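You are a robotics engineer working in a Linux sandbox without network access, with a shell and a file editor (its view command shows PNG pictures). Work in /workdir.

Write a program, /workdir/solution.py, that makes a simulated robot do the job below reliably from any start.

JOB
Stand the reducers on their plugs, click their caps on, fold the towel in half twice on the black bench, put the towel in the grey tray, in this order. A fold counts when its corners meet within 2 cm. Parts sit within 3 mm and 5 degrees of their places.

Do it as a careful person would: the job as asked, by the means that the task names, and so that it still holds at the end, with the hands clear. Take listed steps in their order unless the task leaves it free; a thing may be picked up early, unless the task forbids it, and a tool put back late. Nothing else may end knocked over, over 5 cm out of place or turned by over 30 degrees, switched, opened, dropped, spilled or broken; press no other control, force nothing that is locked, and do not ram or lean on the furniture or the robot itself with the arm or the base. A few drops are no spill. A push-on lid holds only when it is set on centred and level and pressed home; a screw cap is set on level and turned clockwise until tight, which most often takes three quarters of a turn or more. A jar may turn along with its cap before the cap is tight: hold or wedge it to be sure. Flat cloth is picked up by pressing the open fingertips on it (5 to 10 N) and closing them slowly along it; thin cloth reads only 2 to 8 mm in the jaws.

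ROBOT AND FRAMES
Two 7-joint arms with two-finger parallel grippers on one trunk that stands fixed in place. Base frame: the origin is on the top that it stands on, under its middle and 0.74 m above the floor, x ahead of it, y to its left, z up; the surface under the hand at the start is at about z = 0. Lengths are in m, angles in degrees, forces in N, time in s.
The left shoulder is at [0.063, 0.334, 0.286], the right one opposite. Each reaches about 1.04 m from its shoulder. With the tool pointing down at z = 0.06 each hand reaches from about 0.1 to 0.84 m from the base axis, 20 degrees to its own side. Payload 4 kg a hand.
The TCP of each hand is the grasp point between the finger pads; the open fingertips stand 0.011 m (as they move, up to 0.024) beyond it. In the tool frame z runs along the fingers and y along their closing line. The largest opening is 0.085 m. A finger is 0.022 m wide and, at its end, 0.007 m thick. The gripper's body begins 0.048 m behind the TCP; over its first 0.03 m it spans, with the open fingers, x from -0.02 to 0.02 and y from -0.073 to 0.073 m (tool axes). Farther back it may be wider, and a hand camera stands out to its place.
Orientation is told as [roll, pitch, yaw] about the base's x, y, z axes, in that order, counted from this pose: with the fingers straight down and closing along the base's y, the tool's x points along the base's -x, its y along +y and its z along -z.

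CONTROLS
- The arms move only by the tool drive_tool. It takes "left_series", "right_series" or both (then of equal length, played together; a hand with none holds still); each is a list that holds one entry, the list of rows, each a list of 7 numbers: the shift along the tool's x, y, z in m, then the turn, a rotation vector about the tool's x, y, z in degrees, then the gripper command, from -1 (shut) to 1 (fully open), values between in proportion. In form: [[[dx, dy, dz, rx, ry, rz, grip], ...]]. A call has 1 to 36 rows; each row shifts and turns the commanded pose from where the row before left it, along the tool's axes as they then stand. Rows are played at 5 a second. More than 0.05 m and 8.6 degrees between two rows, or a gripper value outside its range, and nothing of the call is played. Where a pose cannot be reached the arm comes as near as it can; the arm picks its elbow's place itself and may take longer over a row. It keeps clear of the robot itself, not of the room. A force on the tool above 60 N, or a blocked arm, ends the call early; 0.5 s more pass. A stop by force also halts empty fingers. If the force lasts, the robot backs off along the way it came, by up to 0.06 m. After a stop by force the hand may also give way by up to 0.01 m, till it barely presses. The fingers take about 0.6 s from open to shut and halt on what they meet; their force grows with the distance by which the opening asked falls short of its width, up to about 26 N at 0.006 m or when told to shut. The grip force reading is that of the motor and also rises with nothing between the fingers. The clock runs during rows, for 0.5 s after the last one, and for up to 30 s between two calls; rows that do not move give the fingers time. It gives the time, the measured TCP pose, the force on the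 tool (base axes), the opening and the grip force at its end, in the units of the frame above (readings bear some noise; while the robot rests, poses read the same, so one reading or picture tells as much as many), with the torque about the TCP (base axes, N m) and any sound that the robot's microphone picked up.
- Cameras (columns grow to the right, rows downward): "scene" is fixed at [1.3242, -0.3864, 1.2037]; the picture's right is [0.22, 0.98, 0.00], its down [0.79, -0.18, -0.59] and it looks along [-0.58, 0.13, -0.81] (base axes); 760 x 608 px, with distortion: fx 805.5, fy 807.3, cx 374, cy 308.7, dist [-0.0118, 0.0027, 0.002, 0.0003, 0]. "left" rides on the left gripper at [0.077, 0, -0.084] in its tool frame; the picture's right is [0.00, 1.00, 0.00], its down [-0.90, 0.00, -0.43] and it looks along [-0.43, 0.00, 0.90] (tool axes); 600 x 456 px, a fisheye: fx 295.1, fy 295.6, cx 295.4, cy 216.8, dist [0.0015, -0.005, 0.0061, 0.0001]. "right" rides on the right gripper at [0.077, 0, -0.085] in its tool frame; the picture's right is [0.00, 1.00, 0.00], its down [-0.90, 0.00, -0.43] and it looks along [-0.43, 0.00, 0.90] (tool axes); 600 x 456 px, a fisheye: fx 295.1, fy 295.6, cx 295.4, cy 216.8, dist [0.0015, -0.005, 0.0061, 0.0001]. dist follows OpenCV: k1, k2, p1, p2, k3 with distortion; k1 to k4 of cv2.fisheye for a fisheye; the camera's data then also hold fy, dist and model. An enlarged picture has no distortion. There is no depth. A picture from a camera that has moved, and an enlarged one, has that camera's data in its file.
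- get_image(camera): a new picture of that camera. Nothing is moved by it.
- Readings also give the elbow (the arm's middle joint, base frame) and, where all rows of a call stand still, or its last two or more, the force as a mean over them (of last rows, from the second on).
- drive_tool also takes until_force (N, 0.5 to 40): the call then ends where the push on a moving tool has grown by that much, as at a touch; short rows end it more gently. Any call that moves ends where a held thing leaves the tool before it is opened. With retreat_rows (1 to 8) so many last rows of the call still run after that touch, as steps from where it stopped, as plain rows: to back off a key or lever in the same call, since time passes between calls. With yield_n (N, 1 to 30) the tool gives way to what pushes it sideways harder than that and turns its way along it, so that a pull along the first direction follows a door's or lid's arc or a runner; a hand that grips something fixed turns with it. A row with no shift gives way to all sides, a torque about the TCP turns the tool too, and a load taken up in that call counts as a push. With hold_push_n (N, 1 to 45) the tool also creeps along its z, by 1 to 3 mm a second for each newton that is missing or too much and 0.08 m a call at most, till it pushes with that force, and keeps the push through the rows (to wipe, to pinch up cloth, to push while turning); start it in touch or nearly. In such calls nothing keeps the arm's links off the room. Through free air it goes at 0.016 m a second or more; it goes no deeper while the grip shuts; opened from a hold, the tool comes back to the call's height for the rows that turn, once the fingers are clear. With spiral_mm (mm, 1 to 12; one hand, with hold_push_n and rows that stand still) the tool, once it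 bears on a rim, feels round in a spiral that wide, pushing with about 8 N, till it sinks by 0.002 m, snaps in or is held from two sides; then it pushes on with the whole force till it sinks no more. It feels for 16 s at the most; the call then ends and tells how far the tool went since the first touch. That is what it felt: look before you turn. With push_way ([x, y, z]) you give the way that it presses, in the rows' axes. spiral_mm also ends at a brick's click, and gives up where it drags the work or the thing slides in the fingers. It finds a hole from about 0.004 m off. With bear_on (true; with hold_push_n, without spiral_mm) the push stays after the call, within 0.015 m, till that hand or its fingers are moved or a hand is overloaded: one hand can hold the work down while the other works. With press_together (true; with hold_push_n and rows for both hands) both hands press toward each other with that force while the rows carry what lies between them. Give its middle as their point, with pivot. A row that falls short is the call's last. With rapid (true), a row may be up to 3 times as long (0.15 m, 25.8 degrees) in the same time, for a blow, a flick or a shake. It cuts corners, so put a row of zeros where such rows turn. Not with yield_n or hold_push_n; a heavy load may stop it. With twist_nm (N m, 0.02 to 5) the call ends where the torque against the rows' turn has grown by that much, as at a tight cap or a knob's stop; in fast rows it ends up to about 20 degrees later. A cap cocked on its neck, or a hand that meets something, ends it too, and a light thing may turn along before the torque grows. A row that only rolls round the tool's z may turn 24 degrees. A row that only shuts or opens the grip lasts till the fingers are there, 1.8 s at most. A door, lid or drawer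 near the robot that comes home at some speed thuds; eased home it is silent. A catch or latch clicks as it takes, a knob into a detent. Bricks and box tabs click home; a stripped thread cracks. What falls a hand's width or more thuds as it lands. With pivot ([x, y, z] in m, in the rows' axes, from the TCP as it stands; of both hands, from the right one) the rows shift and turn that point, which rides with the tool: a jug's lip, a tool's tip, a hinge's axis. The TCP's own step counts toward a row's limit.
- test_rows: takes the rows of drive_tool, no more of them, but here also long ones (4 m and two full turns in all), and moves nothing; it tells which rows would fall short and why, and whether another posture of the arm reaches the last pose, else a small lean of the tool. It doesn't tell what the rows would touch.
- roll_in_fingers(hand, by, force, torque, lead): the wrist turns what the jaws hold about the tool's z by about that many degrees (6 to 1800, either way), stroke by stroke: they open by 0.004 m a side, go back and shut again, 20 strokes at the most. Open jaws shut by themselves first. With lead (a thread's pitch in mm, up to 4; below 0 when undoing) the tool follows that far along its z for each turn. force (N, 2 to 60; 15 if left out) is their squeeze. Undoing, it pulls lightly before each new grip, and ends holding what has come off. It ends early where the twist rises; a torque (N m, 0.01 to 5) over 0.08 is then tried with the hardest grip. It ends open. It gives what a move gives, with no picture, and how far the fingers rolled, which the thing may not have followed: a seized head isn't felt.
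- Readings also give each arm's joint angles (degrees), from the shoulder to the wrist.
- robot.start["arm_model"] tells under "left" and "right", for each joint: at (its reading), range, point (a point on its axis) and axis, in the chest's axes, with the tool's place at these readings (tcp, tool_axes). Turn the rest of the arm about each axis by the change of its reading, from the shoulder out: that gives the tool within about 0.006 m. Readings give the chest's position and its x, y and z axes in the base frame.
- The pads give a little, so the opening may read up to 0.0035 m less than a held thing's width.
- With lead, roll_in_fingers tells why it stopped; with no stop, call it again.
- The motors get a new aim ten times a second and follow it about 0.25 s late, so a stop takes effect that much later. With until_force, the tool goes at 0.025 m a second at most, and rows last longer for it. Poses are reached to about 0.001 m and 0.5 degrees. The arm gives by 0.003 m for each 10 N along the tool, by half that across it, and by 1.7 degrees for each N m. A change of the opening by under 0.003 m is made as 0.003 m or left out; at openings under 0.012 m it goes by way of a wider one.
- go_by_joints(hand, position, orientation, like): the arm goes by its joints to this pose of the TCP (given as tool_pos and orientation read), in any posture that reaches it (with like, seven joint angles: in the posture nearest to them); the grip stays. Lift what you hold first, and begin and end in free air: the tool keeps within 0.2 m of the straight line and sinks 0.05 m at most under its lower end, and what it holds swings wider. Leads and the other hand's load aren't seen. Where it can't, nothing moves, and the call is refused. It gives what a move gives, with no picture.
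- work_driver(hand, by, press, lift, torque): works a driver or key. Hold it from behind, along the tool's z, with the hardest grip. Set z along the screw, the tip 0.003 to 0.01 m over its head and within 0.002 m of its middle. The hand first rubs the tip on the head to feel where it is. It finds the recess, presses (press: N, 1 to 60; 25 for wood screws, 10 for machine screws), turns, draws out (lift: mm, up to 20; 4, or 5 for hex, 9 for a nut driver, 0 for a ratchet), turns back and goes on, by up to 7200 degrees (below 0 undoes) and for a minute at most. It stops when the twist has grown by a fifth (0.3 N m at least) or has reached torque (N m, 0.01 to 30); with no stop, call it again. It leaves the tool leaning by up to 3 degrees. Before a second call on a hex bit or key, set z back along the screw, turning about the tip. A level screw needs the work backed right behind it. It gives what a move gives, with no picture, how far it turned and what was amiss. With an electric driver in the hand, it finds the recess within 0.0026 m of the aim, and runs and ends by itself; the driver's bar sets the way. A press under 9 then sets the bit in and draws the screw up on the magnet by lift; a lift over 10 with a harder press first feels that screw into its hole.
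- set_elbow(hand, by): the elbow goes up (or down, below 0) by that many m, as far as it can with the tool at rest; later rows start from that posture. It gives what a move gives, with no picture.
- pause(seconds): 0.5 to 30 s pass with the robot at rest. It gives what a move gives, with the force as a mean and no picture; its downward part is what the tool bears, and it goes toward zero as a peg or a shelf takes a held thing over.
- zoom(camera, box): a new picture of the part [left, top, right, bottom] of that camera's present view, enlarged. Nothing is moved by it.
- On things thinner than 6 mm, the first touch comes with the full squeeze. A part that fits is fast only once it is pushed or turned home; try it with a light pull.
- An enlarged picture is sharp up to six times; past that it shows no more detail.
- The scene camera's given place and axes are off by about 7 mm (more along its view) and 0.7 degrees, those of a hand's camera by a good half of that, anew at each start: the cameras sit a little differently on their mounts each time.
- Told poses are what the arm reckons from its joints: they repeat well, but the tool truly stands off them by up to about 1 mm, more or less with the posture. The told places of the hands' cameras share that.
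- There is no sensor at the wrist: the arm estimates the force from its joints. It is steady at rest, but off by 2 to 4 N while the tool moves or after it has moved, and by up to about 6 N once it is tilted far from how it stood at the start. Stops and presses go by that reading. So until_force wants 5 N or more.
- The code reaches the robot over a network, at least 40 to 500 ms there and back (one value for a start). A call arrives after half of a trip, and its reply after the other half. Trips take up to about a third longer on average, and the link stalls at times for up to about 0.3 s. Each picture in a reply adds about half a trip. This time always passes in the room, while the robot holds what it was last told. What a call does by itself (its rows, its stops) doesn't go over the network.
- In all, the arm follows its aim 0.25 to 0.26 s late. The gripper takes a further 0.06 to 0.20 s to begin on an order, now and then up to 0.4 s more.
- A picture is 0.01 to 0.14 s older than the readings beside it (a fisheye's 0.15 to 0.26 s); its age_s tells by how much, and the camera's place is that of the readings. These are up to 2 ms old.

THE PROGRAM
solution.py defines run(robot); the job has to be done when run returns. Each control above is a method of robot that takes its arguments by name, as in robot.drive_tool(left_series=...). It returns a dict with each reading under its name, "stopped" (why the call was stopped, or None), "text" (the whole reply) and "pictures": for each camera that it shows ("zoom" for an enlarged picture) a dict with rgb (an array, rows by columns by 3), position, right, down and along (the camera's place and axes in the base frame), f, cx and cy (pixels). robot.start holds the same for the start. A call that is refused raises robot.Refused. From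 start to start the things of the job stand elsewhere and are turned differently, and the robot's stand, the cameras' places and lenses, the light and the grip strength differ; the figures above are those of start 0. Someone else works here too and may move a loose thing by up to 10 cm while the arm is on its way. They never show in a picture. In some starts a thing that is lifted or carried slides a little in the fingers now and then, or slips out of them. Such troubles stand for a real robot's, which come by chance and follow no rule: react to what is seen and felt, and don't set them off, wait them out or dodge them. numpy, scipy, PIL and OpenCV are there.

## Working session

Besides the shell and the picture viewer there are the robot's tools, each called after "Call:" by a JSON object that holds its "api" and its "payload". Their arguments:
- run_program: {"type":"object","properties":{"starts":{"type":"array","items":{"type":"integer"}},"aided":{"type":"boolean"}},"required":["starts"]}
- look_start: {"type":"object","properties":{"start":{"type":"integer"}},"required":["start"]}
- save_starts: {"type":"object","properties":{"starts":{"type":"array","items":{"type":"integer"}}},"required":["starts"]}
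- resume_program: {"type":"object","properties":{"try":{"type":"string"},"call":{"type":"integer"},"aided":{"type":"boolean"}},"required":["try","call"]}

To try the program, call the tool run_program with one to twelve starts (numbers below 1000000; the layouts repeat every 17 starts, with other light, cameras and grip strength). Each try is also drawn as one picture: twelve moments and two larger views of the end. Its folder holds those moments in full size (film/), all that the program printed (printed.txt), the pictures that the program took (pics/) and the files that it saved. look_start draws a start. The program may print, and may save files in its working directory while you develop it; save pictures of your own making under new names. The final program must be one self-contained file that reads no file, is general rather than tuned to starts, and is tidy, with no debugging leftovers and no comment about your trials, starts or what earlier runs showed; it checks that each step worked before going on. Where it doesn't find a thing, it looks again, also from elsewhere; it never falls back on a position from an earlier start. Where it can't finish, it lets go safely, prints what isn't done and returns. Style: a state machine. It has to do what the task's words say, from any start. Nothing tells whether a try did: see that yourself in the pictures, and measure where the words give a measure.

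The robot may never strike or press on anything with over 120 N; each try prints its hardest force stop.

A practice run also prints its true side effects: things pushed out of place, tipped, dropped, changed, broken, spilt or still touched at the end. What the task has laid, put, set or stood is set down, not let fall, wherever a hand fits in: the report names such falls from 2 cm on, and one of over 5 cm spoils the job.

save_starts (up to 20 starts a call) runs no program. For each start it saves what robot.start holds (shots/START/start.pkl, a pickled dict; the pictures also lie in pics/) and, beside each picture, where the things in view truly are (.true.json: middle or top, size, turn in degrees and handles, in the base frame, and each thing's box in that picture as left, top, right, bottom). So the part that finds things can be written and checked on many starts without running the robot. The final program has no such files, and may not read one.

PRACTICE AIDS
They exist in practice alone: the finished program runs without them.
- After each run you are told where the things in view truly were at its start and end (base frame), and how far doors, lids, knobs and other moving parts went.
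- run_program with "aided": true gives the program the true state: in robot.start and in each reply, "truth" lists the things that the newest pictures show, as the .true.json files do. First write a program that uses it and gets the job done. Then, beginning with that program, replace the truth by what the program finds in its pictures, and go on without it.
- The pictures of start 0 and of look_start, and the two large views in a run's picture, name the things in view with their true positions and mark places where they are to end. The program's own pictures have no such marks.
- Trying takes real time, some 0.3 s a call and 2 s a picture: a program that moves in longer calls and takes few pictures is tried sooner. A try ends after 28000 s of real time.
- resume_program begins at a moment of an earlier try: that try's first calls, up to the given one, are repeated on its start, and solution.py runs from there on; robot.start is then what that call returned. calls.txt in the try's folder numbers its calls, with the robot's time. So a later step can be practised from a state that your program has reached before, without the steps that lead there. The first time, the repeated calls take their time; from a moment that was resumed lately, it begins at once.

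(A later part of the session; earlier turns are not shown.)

```bash
cd /workdir/dev; cat src/50_towel.py
```

```text
# ---------------------------------------------------------------- working the towel

SIDES = {"left": 1.0, "right": -1.0}
BACK_TO_BACK = {"left": 180.0, "right": 0.0}
CLOSE = 0.2
BITE = 0.033
HELD_WIDTH = 0.0004


@dataclass
class Pinch:
    """Where the fingertips gather cloth, the direction in which they close, and their opening before and after.

    The hand drifts by so much along that direction while they close.
    """
    place: np.ndarray
    closing: float
    opening: float = 0.044
    gathered: float = 0.013
    level: float = 0.002
    force: float = 6.0
    drift: float = 0.0
    rise: float = 0.005

    @classmethod
    def at_tip(cls, tip):
        """One finger stays put on the cloth while the other sweeps the tip against it."""
        thick = tip.flaw > 1.5
        return cls(tip.place + (BITE - 0.022) * tip.inward, bearing(tip.inward), gathered=0.012 * thick, level=0.006, drift=0.022 - 0.006 * thick)

    @property
    def end(self):
        return self.place + self.drift * heading(self.closing)


@dataclass
class Drape:
    """Cloth between two hands: their gap, and its corners once it is laid, ahead of and beside their middle."""
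    gap: float
    corners: np.ndarray
    to_fold: bool = False

    @classmethod
    def of(cls, gap, hang, lead, front, back, to_fold=False):
        return cls(gap, np.array([[-hang, -back / 2], [lead, -front / 2], [lead, front / 2], [-hang, back / 2]]), to_fold)

    @property
    def hang(self):
        return -self.corners[0, 0]


def border(corners, count=6):
    """Points along the sides of a polygon, and its middle."""
    return np.concatenate([*np.linspace(corners, np.roll(corners, -1, 0), count, endpoint=False), [corners.mean(0)]])


def fold_pinches(corners, insets=(0.011, 0.011), **how):
    """The pinches at the middles of a rectangle's long sides, by which it is lifted to fold it."""
    corners = long_side_first(corners)
    middles = (corners[[0, 2]] + corners[[1, 3]]) / 2
    line = unit(middles[1] - middles[0])
    return [Pinch(middles[0] + insets[0] * line, bearing(line) + 90, **how), Pinch(middles[1] - insets[1] * line, bearing(line) + 90, **how)]


class Cloth:
    """Takes, carries and lays cloth with one hand or two."""

    def __init__(self, body, room):
        self.body, self.room = body, room
        self.hands = []
        self.turns = {}
        between = np.arange(*sorted(in_frame(room.brink, thing)[0] for thing in (room.plate, room.tray)), 0.015)
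        places = on_bench(room.brink, grid(between, np.arange(0.015, 0.5, 0.015)).reshape(-1, 2))
        self.places = places[room.clearance(places) > 0.01]
        widest = between[room.clearance(on_bench(room.brink, grid(between, [0.26])[:, 0])).argmax()]
        self.home = np.r_[on_bench(room.brink, [widest, 0.13]), wrap(room.brink[2])]

    # ------------------------------------------------------------ planning

    def pinch_poses(self, hand, pinch, other, yaws=None):
        """The easiest pose for the pinch at each yaw, by default with the camera to either side, and its strain."""
        middle = self.body.middle_yaw(hand, pinch.place)
        options = grid(yaws or middle + (pinch.closing - 90 - middle) % 180 + [-180, 0], np.arange(-36.0, 37.0, 4.0))
        heights = pinch.level + 0.011 * np.sin(np.radians(np.abs(options[..., 1])))
        poses = np.concatenate([at_height(np.broadcast_to(pinch.place, options.shape), heights), options, 0 * options[..., :1]], -1)
        poses = advanced(poses, -tip_reach(pinch.opening))
        strains = self.room.strain(hand, poses, pinch.opening, other=other) + np.abs(options[..., 1]) / 4
        lifted = self.body.holding_poses(hand, np.tile(at_height(pinch.place, 0.16), (len(options), 1)), options[:, 0, 0])
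        strains += 1500 * np.maximum(0.005 - self.room.gaps(hand, lifted, 0.0, other=other)[0], 0.0)[:, None]
        return [(row[strain.argmin()], strain.min()) for row, strain in zip(poses, strains)]

    def pair_options(self, pinches):
        """The ways to make two pinches at once, the easiest first: strain, and for each hand its pinch and pose."""
        room, found = self.room, []
        for shared in (dict(zip(HANDS, pinches)), dict(zip(HANDS, pinches[::-1]))):
            line = shared["left"].place - shared["right"].place
            angle, width = self.pair_angle(line), shared["left"].opening
            choices = [self.pinch_poses(hand, shared[hand], room.park_pose(fellow(hand)), [angle + BACK_TO_BACK[hand]] if norm(line) < CLOSE else None)
                       for hand in HANDS]
            for (left, left_strain), (right, right_strain) in itertools.product(*choices):
                poses = {"left": left, "right": right}
                gap = room.gaps("left", np.array([left, shifted(left, [0, 0, 0.06]), shifted(left, [0, 0, 0.12])]), width,
                                other=np.array([right, right, shifted(right, [0, 0, 0.12])]))[0].min()
                crowded = max(min(room.gaps("left", left, width, other=room.park_pose("right"))[0], 0.02) - gap, 0.0)
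                strain = left_strain + right_strain + 400 * crowded + 100 * (gap < 0) + ((angle - self.home[2]) / 70) ** 4
                for hand in HANDS:
                    strain += ((poses[hand][3] + self.home[2] - angle - self.body.middle_yaw(hand, self.home)) / 150) ** 8
                found.append((strain, shared, poses))
        return sorted(found, key=lambda option: option[0])

    def rough_strain(self, left, right):
        """A quick guess at the strain of pinching at these places."""
        strain, angle = 0.0, self.pair_angle(left - right)
        for hand, places in zip(HANDS, (left, right)):
            wound = (angle + BACK_TO_BACK[hand] - self.body.middle_yaw(hand, places)) * (norm(left - right) < CLOSE)
            strain += np.abs(self.body.tilt(hand, at_height(places, 0.05))) / 4 + (wound / 145) ** 8 + 100 * (np.abs(wound) > 190)
        return strain + ((angle - self.home[2]) / 70) ** 4

    def pair_angle(self, line):
        """The direction of a line from the right hand to the left, within half a turn of the bench's edge."""
        return self.home[2] + wrap(bearing(line) - self.home[2])

    def turns_of(self, poses):
        """Each hand's yaw against the line between the hands."""
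        tips = {hand: advanced(poses[hand], tip_reach(0.0)) for hand in HANDS}
        return {hand: poses[hand][3] - self.pair_angle(tips["left"] - tips["right"]) for hand in HANDS}

    def pair_tips(self, spans, hand):
        """A hand's fingertips for spans, which are [x, y, z, angle, gap] of the line between the two hands."""
        return at_height(spans[..., :2] + SIDES[hand] * spans[..., 4:] / 2 * heading(spans[..., 3]), spans[..., 2])

    def pair_poses(self, spans, turns):
        return {hand: self.body.holding_poses(hand, self.pair_tips(spans, hand), spans[..., 3] + turns[hand]) for hand in HANDS}

    def lay_spans(self, ends, sense, drape, drag):
        """The spans of lays that end at these [x, y, way]; sense is 1 where the left hand is to the right of the way."""
        hang = drape.hang
        steps = np.array([(hang + drag + 0.02, hang + 0.03), (hang + drag - 0.03, hang - 0.02), (0.02 + drag / 2, 0.03), (0.0, 0.008)])
        spans = np.zeros((len(ends), len(steps), 5))
        spans[..., :2] = on_bench(ends[:, None], steps[:, :1] * [-1, 0])
        spans[..., 2], spans[..., 3], spans[..., 4] = steps[:, 1], ends[:, 2:] - 90 * sense, drape.gap
        return spans

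    def edge_spans(self, ends, slant, drape):
        """The spans of lays that draw the hanging cloth in over the bench's front edge, at first with this slant to it."""
        spans = self.lay_spans(ends, 1, drape, 0.0)
        way = (ends[:, 2] + self.home[2] + 90 + slant) / 2
        depth = in_frame(self.room.brink, ends)[:, 1] + 0.04 + drape.gap / 2 * abs(np.sin(np.radians(slant)))
        spans[:, :2, :2] = (ends[:, :2] - heading(way) * (depth / np.sin(np.radians(way - self.home[2])))[:, None])[:, None]
        spans[:, :2, 3] = self.home[2] + slant
        spans[:, 1:3, 2] = 0.012
        return spans

    def lay_costs(self, ends, spans, drape, turns):
        """A quick guess at the strain of these lays, and of the pinches that follow them."""
        body, room = self.body, self.room
        cost = 3 * norm(ends[:, :2] - self.home[:2])
        for hand in HANDS:
            tips = self.pair_tips(spans, hand)
            wound = np.abs(spans[..., 3] + turns[hand] - body.middle_yaw(hand, tips)).max(1)
            balls, radii, _ = room.balls(hand, body.holding_poses(hand, tips[:, -1], spans[:, -1, 3] + turns[hand]), 0.03)
            crowded = np.maximum(0.03 - (room.to_leaflet(balls) - radii).min(1), 0)
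            cramped = sum(np.maximum(0.19 - norm(tips[:, -1, :2] - foot[:2]), 0) for foot in body.shoulder.values())
            cost += (np.abs(body.tilt(hand, tips)).max(1) / 25) ** 3 + (wound / 140) ** 8 + 400 * crowded + 100 * cramped
        if drape.to_fold:
            first, second = (on_bench(ends, pinch.place) for pinch in fold_pinches(drape.corners))
            cost += np.minimum(self.rough_strain(first, second), self.rough_strain(second, first)) / 2
        return cost

    def roomy_ends(self, way, drape):
        """Ends [x, y, way] of lays that leave room round the cloth, and a cost for the lack of it."""
        ends = np.c_[self.places, np.full(len(self.places), way)]
        clear = self.room.clearance(on_bench(ends[:, None], border(drape.corners))).min(1)
        roomy = np.argsort(norm(ends[:, :2] - self.home[:2]) - 20 * np.minimum(clear, 0.04))[:200]
        return ends[roomy], 60 * np.maximum(0.05 - clear[roomy], 0) + 400 * np.maximum(0.015 - clear[roomy], 0)

    def plan_lay(self, drape, turns, sense, drag=0.04):
        """The strain, the end [x, y, way] and the spans of the easiest lay from above."""
        swept = np.linspace(drape.corners[0], drape.corners[3], 6) - [drag + 0.02, 0]
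        lays = []
        for turn in np.arange(-90.0, 91.0, 7.5):
            ends, cost = self.roomy_ends(self.home[2] + turn + 90 * sense, drape)
            behind = self.room.clearance(on_bench(ends[:, None], swept), overhang=0.03).min(1)
            lays.append((cost + 150 * np.maximum(0.01 - behind, 0) + (turn / 80) ** 2, ends, self.lay_spans(ends, sense, drape, drag)))
        return self.easiest(lays, drape, turns)

    def plan_edge_lay(self, drape, turns):
        """The strain, the end [x, y, way] and the spans of the easiest lay over the bench's front edge."""
        lays = []
        for slant, turn in itertools.product((0.0, -8.0, 8.0, -16.0), (0.0, -20.0, 10.0, 20.0, 30.0) if drape.to_fold else (0.0,)):
            ends, cost = self.roomy_ends(self.home[2] + slant + turn + 90, drape)
            spans = self.edge_spans(ends, slant, drape)
            swept = np.linspace(spans[:, 1], spans[:, -1], 5, axis=1)
            swept[..., 4] = 2 * drape.corners[2, 1]
            beside = np.min([self.room.clearance(self.pair_tips(swept, hand)[..., :2], overhang=1.0).min(1) for hand in HANDS], 0)
            lays.append((cost + 300 * np.maximum(0.025 - beside, 0) + (slant / 10) ** 2 + (turn / 25) ** 2, ends, spans))
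        return self.easiest(lays, drape, turns)

    def easiest(self, lays, drape, turns):
        """The best of these sets of lays, each given as costs, ends and spans."""
        found, best = [], None
        for cost, ends, spans in lays:
            cost = cost + self.lay_costs(ends, spans, drape, turns)
            found.append((cost.min(), ends[cost.argmin()], spans[cost.argmin()]))
        for cost, end, spans in sorted(found, key=lambda lay: lay[0])[:12]:
            if best and best[0] < cost:
                break
            cost += self.span_strain(np.r_[spans, [spans[1:3].mean(0), shifted(spans[-1], [0, 0, 0.12])]], turns)
            if drape.to_fold:
                cost += self.pair_options(fold_pinches(on_bench(end, drape.corners), (0.01, 0.024)))[0][0] / 2
            if best is None or cost < best[0]:
                best = cost, end, spans
        return best

    def span_strain(self, spans, turns):
        """How near the arms come to things, to each other and to their limits at these spans."""
        poses, strain = self.pair_poses(spans, turns), 0.0
        for hand in HANDS:
            gap, slack = (each.min() for each in self.room.gaps(hand, poses[hand], 0.03, other=poses[fellow(hand)]))
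            strain += 400 * max(0.015 - gap, 0) + 400 * max(-slack, 0) + 50 * (min(gap, slack) < 0)
        return strain

    # ------------------------------------------------------------ doing

    def held_by(self):
        return [hand for hand in self.hands if self.body.width(hand) > HELD_WIDTH]

    def check_hold(self):
        if self.held_by() != self.hands:
            raise Trouble("the towel has slipped out of the fingers")

    def hover(self, pinches, poses):
        for hand in sorted(poses, reverse=True):
            self.room.travel(hand, shifted(poses[hand], [0, 0, 0.07]), 0.13, pinches[hand].opening)

    def pinch(self, pinches, poses):
        """Gather cloth under the fingertips, squeeze it and lift it a little; returns the hands that have it."""
        body, force = self.body, min(pinches[hand].force for hand in poses)
        body.move({hand: shifted(pose, [0, 0, 0.018]) for hand, pose in poses.items()}, speed=0.15)
        body.move(poses, speed=0.06)
        body.stay(poses, 4, hold_push_n=force)
        dbg('  pressed', *[x for h in poses for x in (h[0], body.pose(h), body.force(h))])
        body.move({hand: shifted(body.pose(hand), pinches[hand].end - pinches[hand].place) for hand in poses},
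                  openings={hand: pinches[hand].gathered for hand in poses}, least=max(5, int(max(pinches[hand].opening for hand in poses) / 0.009)), hold_push_n=force, rest=0)
        if any(pinches[hand].gathered for hand in poses):
            body.move({hand: shifted(body.pose(hand), [0, 0, pinches[hand].rise]) for hand in poses}, rest=0)
            body.grip({hand: 0.0 for hand in poses}, rest=0)
        body.move({hand: shifted(body.pose(hand), [0, 0, 0.012]) for hand in poses}, speed=0.1, rest=0)
        got = [hand for hand in poses if body.width(hand) > HELD_WIDTH]
        dbg('  pinched', got, [body.width(h) * 1e3 for h in poses])
        self.hands = [hand for hand in HANDS if hand in self.hands + got]
        if len(self.hands) == 2:
            self.turns = self.turns_of({hand: body.pose(hand) for hand in HANDS})
        return got

    def unpinch(self, hand, pinch, pose):
        """Set a pinch down and spread its cloth again."""
        body = self.body
        self.hands = [other for other in self.hands if other != hand]
        body.move({hand: shifted(pose, [0, 0, 0.003])}, speed=0.06, rest=0)
        body.grip({hand: 0.012}, rest=0)
        body.stay([hand], 3, hold_push_n=8.0)
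        body.grip({hand: pinch.opening}, rows=6, hold_push_n=8.0, rest=0)
        body.lift(hand, 0.02)

    def span(self):
        left, right = (self.body.tips(hand) for hand in HANDS)
        return np.r_[(left + right) / 2, self.pair_angle(left - right), norm((left - right)[:2])]

    def track(self, spans, step):
        """Spans that lead in even steps from the present one through these."""
        track = [self.span()]
        for span in spans:
            change = span - track[-1]
            length = norm(change[:3]) + abs(np.radians(change[3]) * span[4] / 2) + abs(change[4]) / 2
            track += list(np.linspace(track[-1], span, 1 + max(1, int(np.ceil(length / step))))[1:])
        return np.array(track[1:])

    def carry(self, spans, speed, **options):
        """Take the line between the two hands through these spans."""
        stopped = self.body.move(self.pair_poses(self.track(spans, 0.2 * speed), self.turns), speed=1.5 * speed, **options)
        miss = self.span() - spans[-1]
        dbg('  carried', self.span(), 'miss', miss * [1e3, 1e3, 1e3, 1, 1e3], [self.body.width(h) * 1e3 for h in HANDS], stopped)
        self.check_hold()
        if norm(miss[:3]) > 0.02:
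            raise Trouble("the arms don't get where the towel is to go")

    def draw(self, hand, tips, yaws, speed=0.12):
        """Take one hand's fingertips through these points, at these yaws."""
        track = [np.r_[self.body.tips(hand), self.body.pose(hand)[3]]]
        for goal in np.c_[tips, yaws]:
            length = max(norm(goal[:3] - track[-1][:3]) / (0.2 * speed), abs(goal[3] - track[-1][3]) / 7, 1)
            track += list(np.linspace(track[-1], goal, 1 + int(np.ceil(length)))[1:])
        track = np.array(track[1:])
        stopped = self.body.move({hand: self.body.holding_poses(hand, track[:, :3], track[:, 3])}, speed=1.5 * speed)
        dbg('  drawn', self.body.pose(hand), 'miss', (self.body.tips(hand) - track[-1, :3]) * 1e3, self.body.width(hand) * 1e3, stopped)
        self.check_hold()

    def lay(self, spans, speed):
        """Lift the cloth until it hangs, take it to the first of these spans, and lay it along the others."""
        span, first = self.span(), spans[0]
        ways = []
        for shift, turn, rise in itertools.product((0.0, 0.35, 0.7), (0.0, 0.5, 1.0), (0.8, 0.4)):
            between = span + [shift, shift, rise, turn, 1.0] * (first - span)
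            ways.append((self.span_strain(self.track([between, first], 0.06), self.turns) + 2 * shift + turn + 4 * (0.8 - rise), between))
        ways = [between for _, between in sorted(ways, key=lambda way: way[0])]
        between = next((way for way in ways[:8] if self.body.reaches(self.pair_poses(self.track([way, first], 0.06)[:36], self.turns))), ways[0])
        dbg('  via', between, [k for k, way in enumerate(ways) if way is between])
        self.carry([between, first], 0.14, rest=4)
        dbg_cloth(self.body, 'hang')
        self.carry(spans[1:], speed)
        dbg_cloth(self.body, 'laid')

    def release(self, hands, opening=0.03):
        body, self.hands = self.body, [hand for hand in self.hands if hand not in hands]
        body.grip({hand: opening for hand in hands})
        body.move({hand: [shifted(body.pose(hand), [0, 0, rise]) for rise in (0.03, 0.1)] for hand in hands}, speed=0.14, rest=0)
```

```bash
cd /workdir/dev; cat src/60_fold.py src/80_job.py
```

```text
SHAPES = (np.array([0.393, 0.2935]), np.array([0.294, 0.196]), np.array([0.198, 0.151]))
TWO_LAYERS = (0.0034, 0.0065)


class Folder:
    """Spreads the towel, folds it and draws it into the tray."""

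    def __init__(self, body, room):
        self.body, self.room = body, room
        self.cloth = Cloth(body, room)
        self.outline = None
        self.expected = on_bench(self.cloth.home, 0.12 * SQUARE + [0.0, 0.14])
        self.folds = 0
        self.laid_by = np.zeros((0, 2))

    # ------------------------------------------------------------ seeing it

    def look(self, hand, spare):
        """The towel's outline, seen from above where it is expected, with so much to spare."""
        places = self.expected + 1.4 * spare * unit(self.expected - self.expected.mean(0))
        return Outline.find(self.room.look_over(hand, places), 0.002 + 0.0015 * self.folds)

    def survey(self):
        """Look at the whole towel, with both hands off it."""
        self.room.park("left")
        for spare in (0.025, 0.04, 0.06, 0.12):
            outline = self.look("right", spare)
            seen = outline or Outline.find(self.body.view("scene"))
            if seen is not None:
                points = seen.points + 0.05 * seen.hidden[:, None] * unit(seen.points - seen.middle)
                self.expected = points[(points @ ring(12).T).argmax(0)]
            if outline is not None and not outline.hidden.any():
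                break
        if outline is None:
            raise Trouble("the towel is nowhere to be seen")
        self.outline = outline
        dbg_cloth(self.body, 'survey')
        dbg_outline(outline)

    def misfit(self):
        """By how much the outline's sides differ from those that the towel should have by now, and how blunt each corner is."""
        corners, stray = self.outline.quadrangle()
        sides = norm(np.roll(corners, -1, 0) - corners) - np.tile(SHAPES[self.folds], 2)
        diagonals = norm(corners[:2] - corners[2:])
        blunt = -self.outline.covers(corners)
        dbg('  shape', self.folds, 'sides', sides * 1e3, 'skew', (diagonals[0] - diagonals[1]) * 1e3, 'stray', stray * 1e3, 'blunt', blunt * 1e3, corners)
        return max(stray, np.abs(sides).max() / 1.5, abs(diagonals[0] - diagonals[1]) / 2), blunt

    def in_tray(self):
        return np.abs(in_frame(self.room.tray, self.outline.points)).max() < TRAY_HALF

    def check_unmoved(self, hand, pinch):
        """See from the hand that hovers over a pinch that the towel still lies as it did."""
        seen = Outline.find(self.body.view(hand), 0.002 + 0.0015 * self.folds)
        if seen is not None:
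            heaped = not self.folds and self.outline.area < 0.8 * SHAPES[0].prod()
            near = seen.points[~seen.hidden & (norm(seen.points - pinch.place) < (0.03 if heaped else 0.2))][::3]
            beyond = np.percentile(-self.outline.covers(near), 75) if len(near) else 0.0
            dbg('  unmoved?', hand, beyond * 1e3, seen.covers(pinch.end)[0] * 1e3, len(near))
            if beyond < (0.02 if heaped else 0.012) and seen.covers(pinch.end)[0] > 0.0:
                return
        raise Trouble("the towel is no longer where it was")

    # ------------------------------------------------------------ taking and laying it

    def take(self, pinches, poses):
        """Make these pinches; a hand that gets no cloth tries again, wider and farther in."""
        body, cloth = self.body, self.cloth
        cloth.hover(pinches, poses)
        for hand in poses:
            self.check_unmoved(hand, pinches[hand])
        for _ in range(3):
            got = cloth.pinch(pinches, poses)
            for hand in poses:
                dbg_cloth(self.body, 'pinch', hand)
            poses = {hand: pose for hand, pose in poses.items() if hand not in got}
            if not poses:
                return
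            for hand in poses:
                pinch = pinches[hand]
                inward = heading(pinch.closing) if pinch.drift else unit(self.outline.middle - pinch.place)
                pinch.opening += 0.008
                pinch.drift += 0.004 * bool(pinch.drift)
                poses[hand] = shifted(poses[hand], 0.003 * inward)
            body.move({hand: shifted(pose, [0, 0, 0.03]) for hand, pose in poses.items()}, openings={hand: pinches[hand].opening for hand in poses})
        raise Trouble("the fingers get no hold of the towel")

    def lay(self, drape, sense=None):
        """Lay the cloth that both hands hold: from above in this sense, or else over the bench's front edge."""
        cloth = self.cloth
        cost, end, spans = cloth.plan_lay(drape, cloth.turns, sense) if sense else cloth.plan_edge_lay(drape, cloth.turns)
        dbg('  lay', cost, end, drape.gap)
        self.expected = on_bench(end, drape.corners)
        self.laid_by = np.array([cloth.pair_tips(spans[-1], hand)[:2] for hand in HANDS])
        cloth.lay(spans, 0.1 if sense else 0.08)

    def put_down(self):
        """Lay whatever the hands still hold of the towel on the bench, and let it go."""
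        cloth = self.cloth
        cloth.hands = cloth.held_by()
        for hand in HANDS:
            if hand not in cloth.hands[-1:]:
                cloth.release([hand], 0.05)
                self.room.park(hand)
        for hand in cloth.hands:
            if self.body.tips(hand)[2] > 0.03 or self.room.clearance(self.body.tips(hand)[:2]) < 0.0:
                self.draw_out(hand, 0.012)
            cloth.release([hand], 0.05)

    # ------------------------------------------------------------ spreading it

    def take_tip(self, hands, worth):
        """Pinch the outline's best tip with one of these hands; returns that hand."""
        body, cloth = self.body, self.cloth
        options = []
        for tip, hand in itertools.product(self.outline.tips(), hands):
            other = body.pose(fellow(hand)) if cloth.hands else self.room.park_pose(fellow(hand))
            options += [(strain / 3 - worth(tip, hand, pose), tip, hand, pose)
                        for pose, strain in cloth.pinch_poses(hand, Pinch.at_tip(tip), other) if strain < 100]
        if not options:
            raise Trouble("no tip of the towel can be reached")
        cost, tip, hand, pose = min(options, key=lambda option: option[0])
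        dbg('  tip', hand, tip.place, tip.flaw, cost, pose)
        if not cloth.hands:
            self.room.park(fellow(hand))
        self.take({hand: Pinch.at_tip(tip)}, {hand: pose})
        return hand

    def draw_out(self, hand, height):
        """Let the towel hang from this hand and lay it out lengthwise; the hand ends at this height, still holding it."""
        body, cloth, home = self.body, self.cloth, self.cloth.home
        self.room.park(fellow(hand))
        way = SIDES[hand] * heading(home[2])
        start = home[:2] - way * min((0.13, 0.08, 0.03), key=lambda back: max(body.tilt(hand, at_height(home[:2] - back * way, 0.47)), 40) - back)
        yaws = home[2] + 90.0 + 180.0 * np.arange(-2, 3)
        yaw = yaws[np.abs(yaws - body.middle_yaw(hand, home)).argmin()]
        cloth.draw(hand, [at_height((body.tips(hand)[:2] + start) / 2, 0.3), at_height(start, 0.47)], [yaw, yaw], speed=0.15)
        dbg_cloth(body, 'hung')
        cloth.draw(hand, [at_height(start + (0.4 if height > 0.08 else 0.3) * way, height)], [yaw])
        self.expected = start + 0.1 * way + (SQUARE * [0.17, 0.11]) @ np.array([way, across(way)])

    def look_while_holding(self, holder):
        self.outline = self.look(fellow(holder), 0.02)
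        if self.outline is None:
            raise Trouble("the towel isn't seen")
        dbg_cloth(self.body, 'held')
        dbg_outline(self.outline)

    def take_any_tip(self):
        """Take the heap by a tip that stands out of it; returns the hand that has it."""
        return self.take_tip(HANDS, lambda tip, hand, pose: norm(tip.place - self.outline.middle) / 0.04 - min(tip.flaw, 4.0))

    def take_far_end(self, holder):
        """With the free hand, take the end of the drawn-out towel that is farthest from the other, which is a corner."""
        def worth(tip, hand, pose):
            wound = pose[3] - self.body.middle_yaw(hand, self.cloth.home)
            return norm(tip.place - self.body.tips(holder)[:2]) / 0.015 - min(tip.flaw, 4.0) - (wound / 120) ** 4

        self.look_while_holding(holder)
        self.take_tip([fellow(holder)], worth)

    def lay_by_diagonal(self):
        """Lay the towel down by the two far ends that the hands hold, so that its other corners show."""
        gap = min(self.cloth.span()[4] + 0.04, 0.42)
        self.lay(Drape.of(gap, 0.25, 0.02, gap + 0.05, 0.22), -1)

    def edge_doubt(self, first, second):
        """How unlike the ends of one edge these tips are, with the towel to the left of the way from the first to the second."""
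        chord = second.place - first.place
        short = SHAPES[0] - norm(chord)
        slants = np.abs(wrap(bearing([first.inward, second.inward]) - bearing(chord) - [45, 135]))
        return np.where(short > 0, short / 0.015, -short / 0.006).min() + np.sum(np.minimum([first.flaw, second.flaw], 3.0) + (slants / 18) ** 2)

    def plan_edge(self, first, second, poses, flip=False):
        """The strain, the drape and the sense of a lay by the edge between these tips, which the hands pinch at these poses."""
        chord = second.place - first.place
        width, length = SHAPES[0][::1 if norm(chord) > 0.33 else -1]
        lead = BITE / np.sqrt(2)
        drape = Drape.of(min(width, norm(chord) + 0.012) - 2 * lead - 0.003, length - lead - 0.004, lead, width, width, to_fold=True)
        sense = np.sign((poses["right"] - poses["left"])[:2] @ chord) * (-1 if flip else 1)
        return self.cloth.plan_lay(drape, self.cloth.turns_of(poses), sense)[0], drape, sense

    def take_neighbour(self, holder):
        """With the free hand, take a corner next to the one that the other holds; returns the drape and the sense of their lay."""
        body, cloth, hand = self.body, self.cloth, fellow(holder)
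        self.look_while_holding(holder)
        held, plans = body.tips(holder)[:2], []
        for tip, side in itertools.product(self.outline.tips(), (1, -1)):
            inward = heading(bearing(tip.place - held) + 49 * side)
            ends = (Tip(held - BITE * inward, inward, 0.0), tip)[::side]
            doubt = self.edge_doubt(*ends)
            for pose, strain in cloth.pinch_poses(hand, Pinch.at_tip(tip), body.pose(holder)) if doubt < 4.5 else ():
                if strain < 100:
                    lay, drape, sense = self.plan_edge(*ends, {holder: body.pose(holder), hand: pose})
                    dbg('  neighbour', tip.place, norm(ends[0].place - ends[1].place), 'doubt', doubt, 'strain', strain, 'lay', lay, sense)
                    plans.append((doubt + (strain + lay) / 4, tip, pose, drape, sense))
        if not plans or min(plan[0] for plan in plans) > 24:
            return None
        _, tip, pose, drape, sense = min(plans, key=lambda plan: plan[0])
        self.take({hand: Pinch.at_tip(tip)}, {hand: pose})
        return drape, sense

    def take_edge(self, flip, shun):
        """Take the towel by the best of its edges; returns the drape and the sense of the lay. Tips that it was last laid by count shun against."""
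        edges = [(self.edge_doubt(*ends), ends) for ends in itertools.permutations(self.outline.tips(), 2)]
        edges = [(doubt + shun * sum(np.any(norm(self.laid_by - tip.place) < 0.06) for tip in ends), ends) for doubt, ends in edges if doubt < 6.5]
        best = 24.0, None
        for doubt, ends in sorted(edges, key=lambda edge: edge[0])[:4]:
            for strain, pinches, poses in self.cloth.pair_options([Pinch.at_tip(tip) for tip in ends])[:3]:
                if doubt + strain / 4 < best[0]:
                    lay, drape, sense = self.plan_edge(*ends, poses, flip)
                    dbg('  edge', ends[0].place, ends[1].place, norm(ends[0].place - ends[1].place), 'doubt', doubt, 'strain', strain, 'lay', lay, sense)
                    if doubt + (strain + lay) / 4 < best[0]:
                        best = doubt + (strain + lay) / 4, (pinches, poses, drape, sense)
        if best[1] is None:
            return None
        self.take(*best[1][:2])
        return best[1][2:]

    # ------------------------------------------------------------ folding it

    def smooth(self, which):
        """Stroke these corners of the towel outward, just over the cloth, and press them flat."""
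        body, room, strokes = self.body, self.room, []
        corners, level = self.long_middles(), 0.002 + 0.002 * 2 ** self.folds
        for k in which:
            inward = unit(unit(corners[k - 1] - corners[k]) + unit(corners[(k + 1) % 4] - corners[k]))
            press = Pinch(corners[k] + 0.01 * inward, bearing(inward), opening=0.0, level=level)
            options = [(strain, hand, pose) for hand in HANDS for pose, strain in self.cloth.pinch_poses(hand, press, room.park_pose(fellow(hand)))]
            strain, hand, pose = min(options, key=lambda option: option[0] + 10 * (option[1] == "left"))
            dbg('  stroke', k, hand, strain, pose)
            if strain < 100:
                strokes.append((hand, shifted(pose, 0.055 * inward), pose))
        for hand, start, end in sorted(strokes, key=lambda stroke: stroke[0], reverse=True):
            room.park(fellow(hand))
            room.travel(hand, shifted(start, [0, 0, 0.03]), 0.07, 0.0)
            body.move({hand: [start, end]}, speed=0.06, rest=0)
            body.push_down(hand, 8.0, 4)
            body.lift(hand, 0.04)
        dbg_cloth(body, 'smoothed')

    def long_middles(self):
        """The outline's corners, so ordered that the first side is the long one nearest to the last fold."""
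        corners = self.outline.quadrangle()[0]
        near, far = (norm(corners[k:k + 2].mean(0) - self.laid_by.mean(0)) for k in (0, 2)) if self.folds else (0, 1)
        return np.roll(corners, 2 * int(far < near), 0)

    def take_both_layers(self, pinches, poses, closed):
        """Pinch the half-folded towel: first at its closed edge, which raises a ridge in both layers, then at the open one."""
        body, cloth, hand = self.body, self.cloth, fellow(closed)
        cloth.hover(pinches, poses)
        self.take({closed: pinches[closed]}, {closed: poses[closed]})
        for aside in (0.0, 0.004, -0.004, 0.002, -0.002):
            pose = shifted(poses[hand], aside * heading(pinches[hand].closing))
            cloth.pinch(pinches, {hand: pose})
            body.stay([hand], 1)
            dbg('  layers', aside * 1e3, body.width(hand) * 1e3)
            dbg_cloth(self.body, 'pinch', hand)
            if TWO_LAYERS[0] < body.width(hand) < TWO_LAYERS[1]:
                return
            cloth.unpinch(hand, pinches[hand], pose)
        raise Trouble("the fingers don't get both layers of the towel")

    def fold(self):
        """Lift the towel by the middles of its long sides, so that its halves hang together, and lay it down."""
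        cloth, second = self.cloth, self.folds == 1
        corners = self.long_middles()
        pinches = fold_pinches(corners, (0.01, 0.024), opening=0.053, gathered=0.01, rise=0.0015) if second else fold_pinches(corners)
        length, width = SHAPES[self.folds]
        lead = 0.022 if second else 0.018
        drape = Drape.of(norm(pinches[0].place - pinches[1].place) + (-0.002 if second else 0.002), length / 2 - lead, lead, width, width, to_fold=not second)
        plans = []
        for strain, shared, poses in cloth.pair_options(pinches)[:3]:
            if not plans or strain < min(plan[0] for plan in plans):
                plans.append((strain + cloth.plan_edge_lay(drape, cloth.turns_of(poses))[0], shared, poses))
        cost, shared, poses = min(plans, key=lambda plan: plan[0])
        dbg('  fold', [p[0] for p in plans], poses['left'], poses['right'])
        if second:
            self.take_both_layers(shared, poses, next(hand for hand in HANDS if shared[hand] is pinches[0]))
        else:
            self.take(shared, poses)
        self.lay(drape)
        cloth.release(HANDS, 0.04 if second else 0.03)
        self.folds += 1

    # ------------------------------------------------------------ putting it away

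    def route(self, start, way):
        """[x, y, z, direction] of the grip that draws the folded towel from here to the tray, over its rim and into it."""
        tray = self.room.tray[:2]
        middle = on_bench(start, [-0.063, 0.0])
        shares = np.linspace(0.0, 1.0, 9)
        ways = start[2] + np.minimum(1.4 * shares, 1.0) * wrap(way - start[2])
        places = middle + shares[:, None] * (tray - 0.24 * heading(way) - middle) + 0.063 * heading(ways)
        steps = np.array([(-0.14, 0.05), (-0.05, 0.05), (0.03, 0.035), (0.068, 0.014)])
        return np.r_[np.c_[places, np.full(len(places), 0.015), ways],
                     np.c_[tray + steps[:, :1] * heading(way), steps[:, 1], np.full(len(steps), ways[-1])]]

    def stow(self):
        """Take the folded towel by its thick edge and draw it into the tray."""
        body, room, cloth = self.body, self.room, self.cloth
        corners = self.long_middles()
        outward = -across(unit(corners[1] - corners[0]))
        start = np.r_[corners[:2].mean(0) - 0.012 * outward, bearing(outward)]
        pinch = Pinch(start[:2], start[2], opening=0.05, gathered=0.018, level=0.005, force=5.0)
        rim = border(Drape.of(0.0, 0.14, 0.012, 0.2, 0.2).corners)
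        plans = []
        for hand in HANDS:
            away = room.park_pose(fellow(hand))
            for (pose, strain), way in itertools.product(cloth.pinch_poses(hand, pinch, away), room.tray[2] + np.arange(0, 360, 90)):
                route = self.route(start, way)
                clear = room.clearance(on_bench(route[:9, None, [0, 1, 3]], rim)).min()
                route[:, 3] += pose[3] - start[2]
                poses = body.holding_poses(hand, route[:, :3], route[:, 3])
                cost = strain + room.strain(hand, poses, 0.04, other=away).max() + norm(poses[:, 4:]).max() / 4 + 600 * max(0.02 - clear, 0)
                plans.append((cost + abs(wrap(way - start[2])) / 90, hand, pose, route))
        cost, hand, pose, route = min(plans, key=lambda plan: plan[0])
        dbg('  stow', sorted(p[0] for p in plans)[:3], hand, pose, route[-1])
        room.park(fellow(hand))
        self.take({hand: pinch}, {hand: pose})
        cloth.draw(hand, route[:9, :3], route[:9, 3], speed=0.08)
        dbg_cloth(body, 'lined')
        cloth.draw(hand, route[9:, :3], route[9:, 3], speed=0.08)
        cloth.release([hand], 0.04)
        self.expected = on_bench(room.tray, TRAY_HALF * SQUARE)


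# ---------------------------------------------------------------- the state machine

MOST_TROUBLES = {"survey": 3, "fitting": 8, "measure": 3, "towel": 4}
MOST_LAYS = 8
TOLERANCES = (0.007, 0.014, 0.016)


class Job:
    """Each state is a method that returns the name of the next one."""

    def __init__(self, robot):
        self.robot = robot
        self.body = Body(robot)
        self.room = Room(self.body)
        self.fitter = Fitter(self.body, self.room)
        self.folder = None
        self.stage = "survey"
        self.troubles = dict.fromkeys(MOST_TROUBLES, 0)
        self.seat = self.kind = self.fit_pose = self.holder = None
        self.lays = self.edge_lays = 0
        self.smoothed = False

    def run(self, state="survey"):
        while state != "done":
            dbg('== %s %.0f (%.0f)' % (state, self.body.reading['time'], dbg_clock()))
            try:
                state = getattr(self, state)()
            except (Trouble, self.robot.Refused) as trouble:
                dbg('TROUBLE', state, trouble, self.body.reading['stopped'], self.body.sounds[-60:])
                self.troubles[self.stage] += 1
                if self.troubles[self.stage] > MOST_TROUBLES[self.stage]:
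                    return
                if self.stage == "fitting":
                    state = "regain" if state in ("fit", "click", "regain") else "choose"
                elif self.stage == "towel":
                    state = "put_down"

    # ------------------------------------------------------------ reducers and caps

    def survey(self):
        body, room, fitter = self.body, self.room, self.fitter
        scene, left = (body.view(camera, self.robot.start["pictures"][camera]) for camera in ("scene", "left"))
        room.plate = find_plate(scene)
        room.leaflet, _ = find_leaflet(scene)
        for hand in HANDS:
            body.elbow_up(hand)
        room.park("left")
        views = fitter.calibrate()
        leaflet, match = find_leaflet(views[0])
        dbg('leaflet', room.leaflet, leaflet, match)
        if match > 3:
            room.leaflet = leaflet
        fitter.note(views[0], room.plate, 0.45)
        patch = on_bench(room.plate, [-0.32, 0.1])
        view = room.look("right", patch, 0.28)
        fitter.note_heap(view)
        fitter.note(view, patch, 0.45)
        for other in (scene, left):
            mount = calibrate_on_parts(other, find_parts(other, Plan(*BENCH_PART, 0.0015)), fitter.loose)
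            dbg(other.camera, mount * 1e3 if mount is not None else None)
            if mount is not None:
                body.mounts[other.camera] = mount
        fitter.note(scene.mount(body.mounts["scene"]), room.plate, 0.6)
        room.tray, match = find_tray(scene)
        dbg('tray', room.tray, match)
        dbg(len(fitter.loose), [(p.kind.name, p.place) for p in fitter.loose])
        self.stage = "fitting"
        return "choose"

    def choose(self):
        seats = self.fitter.seats
        self.seat = next((seat for state in (BARE, COVERED, STOOD) for seat in range(len(SEATS)) if seats[seat] == state), None)
        if self.seat is None:
            return "inspect"
        self.kind = (CAPS if seats[self.seat] else REDUCERS)[SEATS[self.seat][0]]
        return "click" if seats[self.seat] == COVERED else "fetch"

    def fetch(self):
        if not any(part.kind == self.kind for part in self.fitter.loose):
            self.fitter.search(self.kind)
        self.fit_pose = self.fitter.pick(self.kind, self.seat)
        return "fit"

    def fit(self):
        self.fitter.fit(self.seat, self.fit_pose)
        return "choose"

    def click(self):
        self.fitter.click(self.seat)
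        return "choose"

    def regain(self):
        fitter = self.fitter
        if fitter.holding():
            fitter.put_aside()
        fitter.held = None
        place = self.body.place("right")[:2]
        fitter.note(self.room.look("right", place, 0.2), place)
        fitter.read_seats(self.room.look("right", self.room.plate[:2], 0.16))
        return "choose"

    def inspect(self):
        self.fitter.read_seats(self.room.look("right", self.room.plate[:2], 0.16))
        if min(self.fitter.seats) < CLICKED:
            raise Trouble("a part is no longer on its seat")
        self.fitter.heap, self.fitter.loose = [], []
        self.fitter.update_room()
        self.stage = "measure"
        return "measure"

    # ------------------------------------------------------------ the towel

    def measure(self):
        """Measure the bench's front edge and the tray, which bound the room for the towel."""
        room, again = self.room, self.troubles["measure"]
        brink, fit = find_brink(room.look("right", on_bench(room.plate, [-0.32 + 0.08 * again, 0.22]), 0.26, 30 * again), room.plate)
        dbg('brink', brink, fit)
        if fit < 0.5:
            raise Trouble("the bench's edge isn't seen")
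        room.brink = brink
        self.measure_tray()
        dbg('STATE', repr(dict(brink=room.brink.tolist(), plate=room.plate.tolist(), leaflet=room.leaflet.tolist(), tray=room.tray.tolist(), mounts={k: v.round(5).tolist() for k, v in self.body.mounts.items()})))
        self.folder = Folder(self.body, room)
        self.stage = "towel"
        return "study"

    def measure_tray(self):
        room = self.room
        room.park("left")
        for height, turn in ((0.24, 0.0), (0.3, 45.0), (0.38, -45.0)):
            tray, fit = find_tray(room.look("right", room.tray[:2], height, turn))
            dbg('tray', tray, fit)
            if fit > 0.4:
                room.tray = tray
                return
            room.tray = find_tray(self.body.view("scene"))[0]
        raise Trouble("the tray isn't seen")

    def study(self):
        """See how the towel lies; that tells what has to be done with it next."""
        folder = self.folder
        folder.survey()
        misfit, blunt = folder.misfit()
        if folder.folds and misfit > TOLERANCES[folder.folds]:
            folder.folds = self.edge_lays = 0
            misfit, blunt = folder.misfit()
        if folder.folds == 2:
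            return "finish" if folder.in_tray() else "stow"
        if folder.folds == 1:
            return "fold"
        patience = 0.001 * max(self.edge_lays - 1, 0)
        if misfit < TOLERANCES[0] + patience and self.smoothed and blunt.max() < 0.011 + patience:
            return "fold"
        if misfit < 2 * TOLERANCES[0] + patience and blunt.max() < 0.04 and not self.smoothed:
            return "smooth"
        self.lays += 1
        if self.lays > MOST_LAYS:
            return "finish"
        return "lay_by_edge" if self.edge_lays < 2 or folder.outline.area > 0.6 * SHAPES[0].prod() else "take_heap"

    def lay_by_edge(self):
        turn = self.edge_lays % 4
        plan = self.folder.take_edge(flip=turn == 2, shun=(1.0, 1.0, 0.0, 5.0)[turn])
        return self.spread(*plan) if plan else "take_heap"

    def take_heap(self):
        self.holder = self.folder.take_any_tip()
        return "lay_by_diagonal"

    def lay_by_diagonal(self):
        folder = self.folder
        self.edge_lays = 0
        folder.draw_out(self.holder, 0.09)
        folder.take_far_end(self.holder)
        folder.lay_by_diagonal()
        folder.cloth.release([self.holder])
        self.holder = fellow(self.holder)
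        return "lay_by_neighbour"

    def lay_by_neighbour(self):
        plan = self.folder.take_neighbour(self.holder)
        self.lays += not plan
        return self.spread(*plan) if plan else "lay_by_diagonal" if self.lays <= MOST_LAYS else "put_down"

    def spread(self, drape, sense):
        self.folder.lay(drape, sense)
        self.folder.cloth.release(HANDS)
        self.edge_lays += 1
        self.smoothed = False
        return "study"

    def smooth(self):
        self.folder.smooth(range(4))
        self.smoothed = True
        return "study"

    def fold(self):
        self.folder.fold()
        return "study"

    def stow(self):
        self.measure_tray()
        self.folder.stow()
        return "study"

    def put_down(self):
        self.folder.put_down()
        return "study"

    def finish(self):
        if self.folder.folds == 2:
            self.folder.smooth([2, 3]); self.folder.survey(); self.folder.misfit()
        self.room.park("right")
        return "done"


def run(robot):
    Job(robot).run()
```

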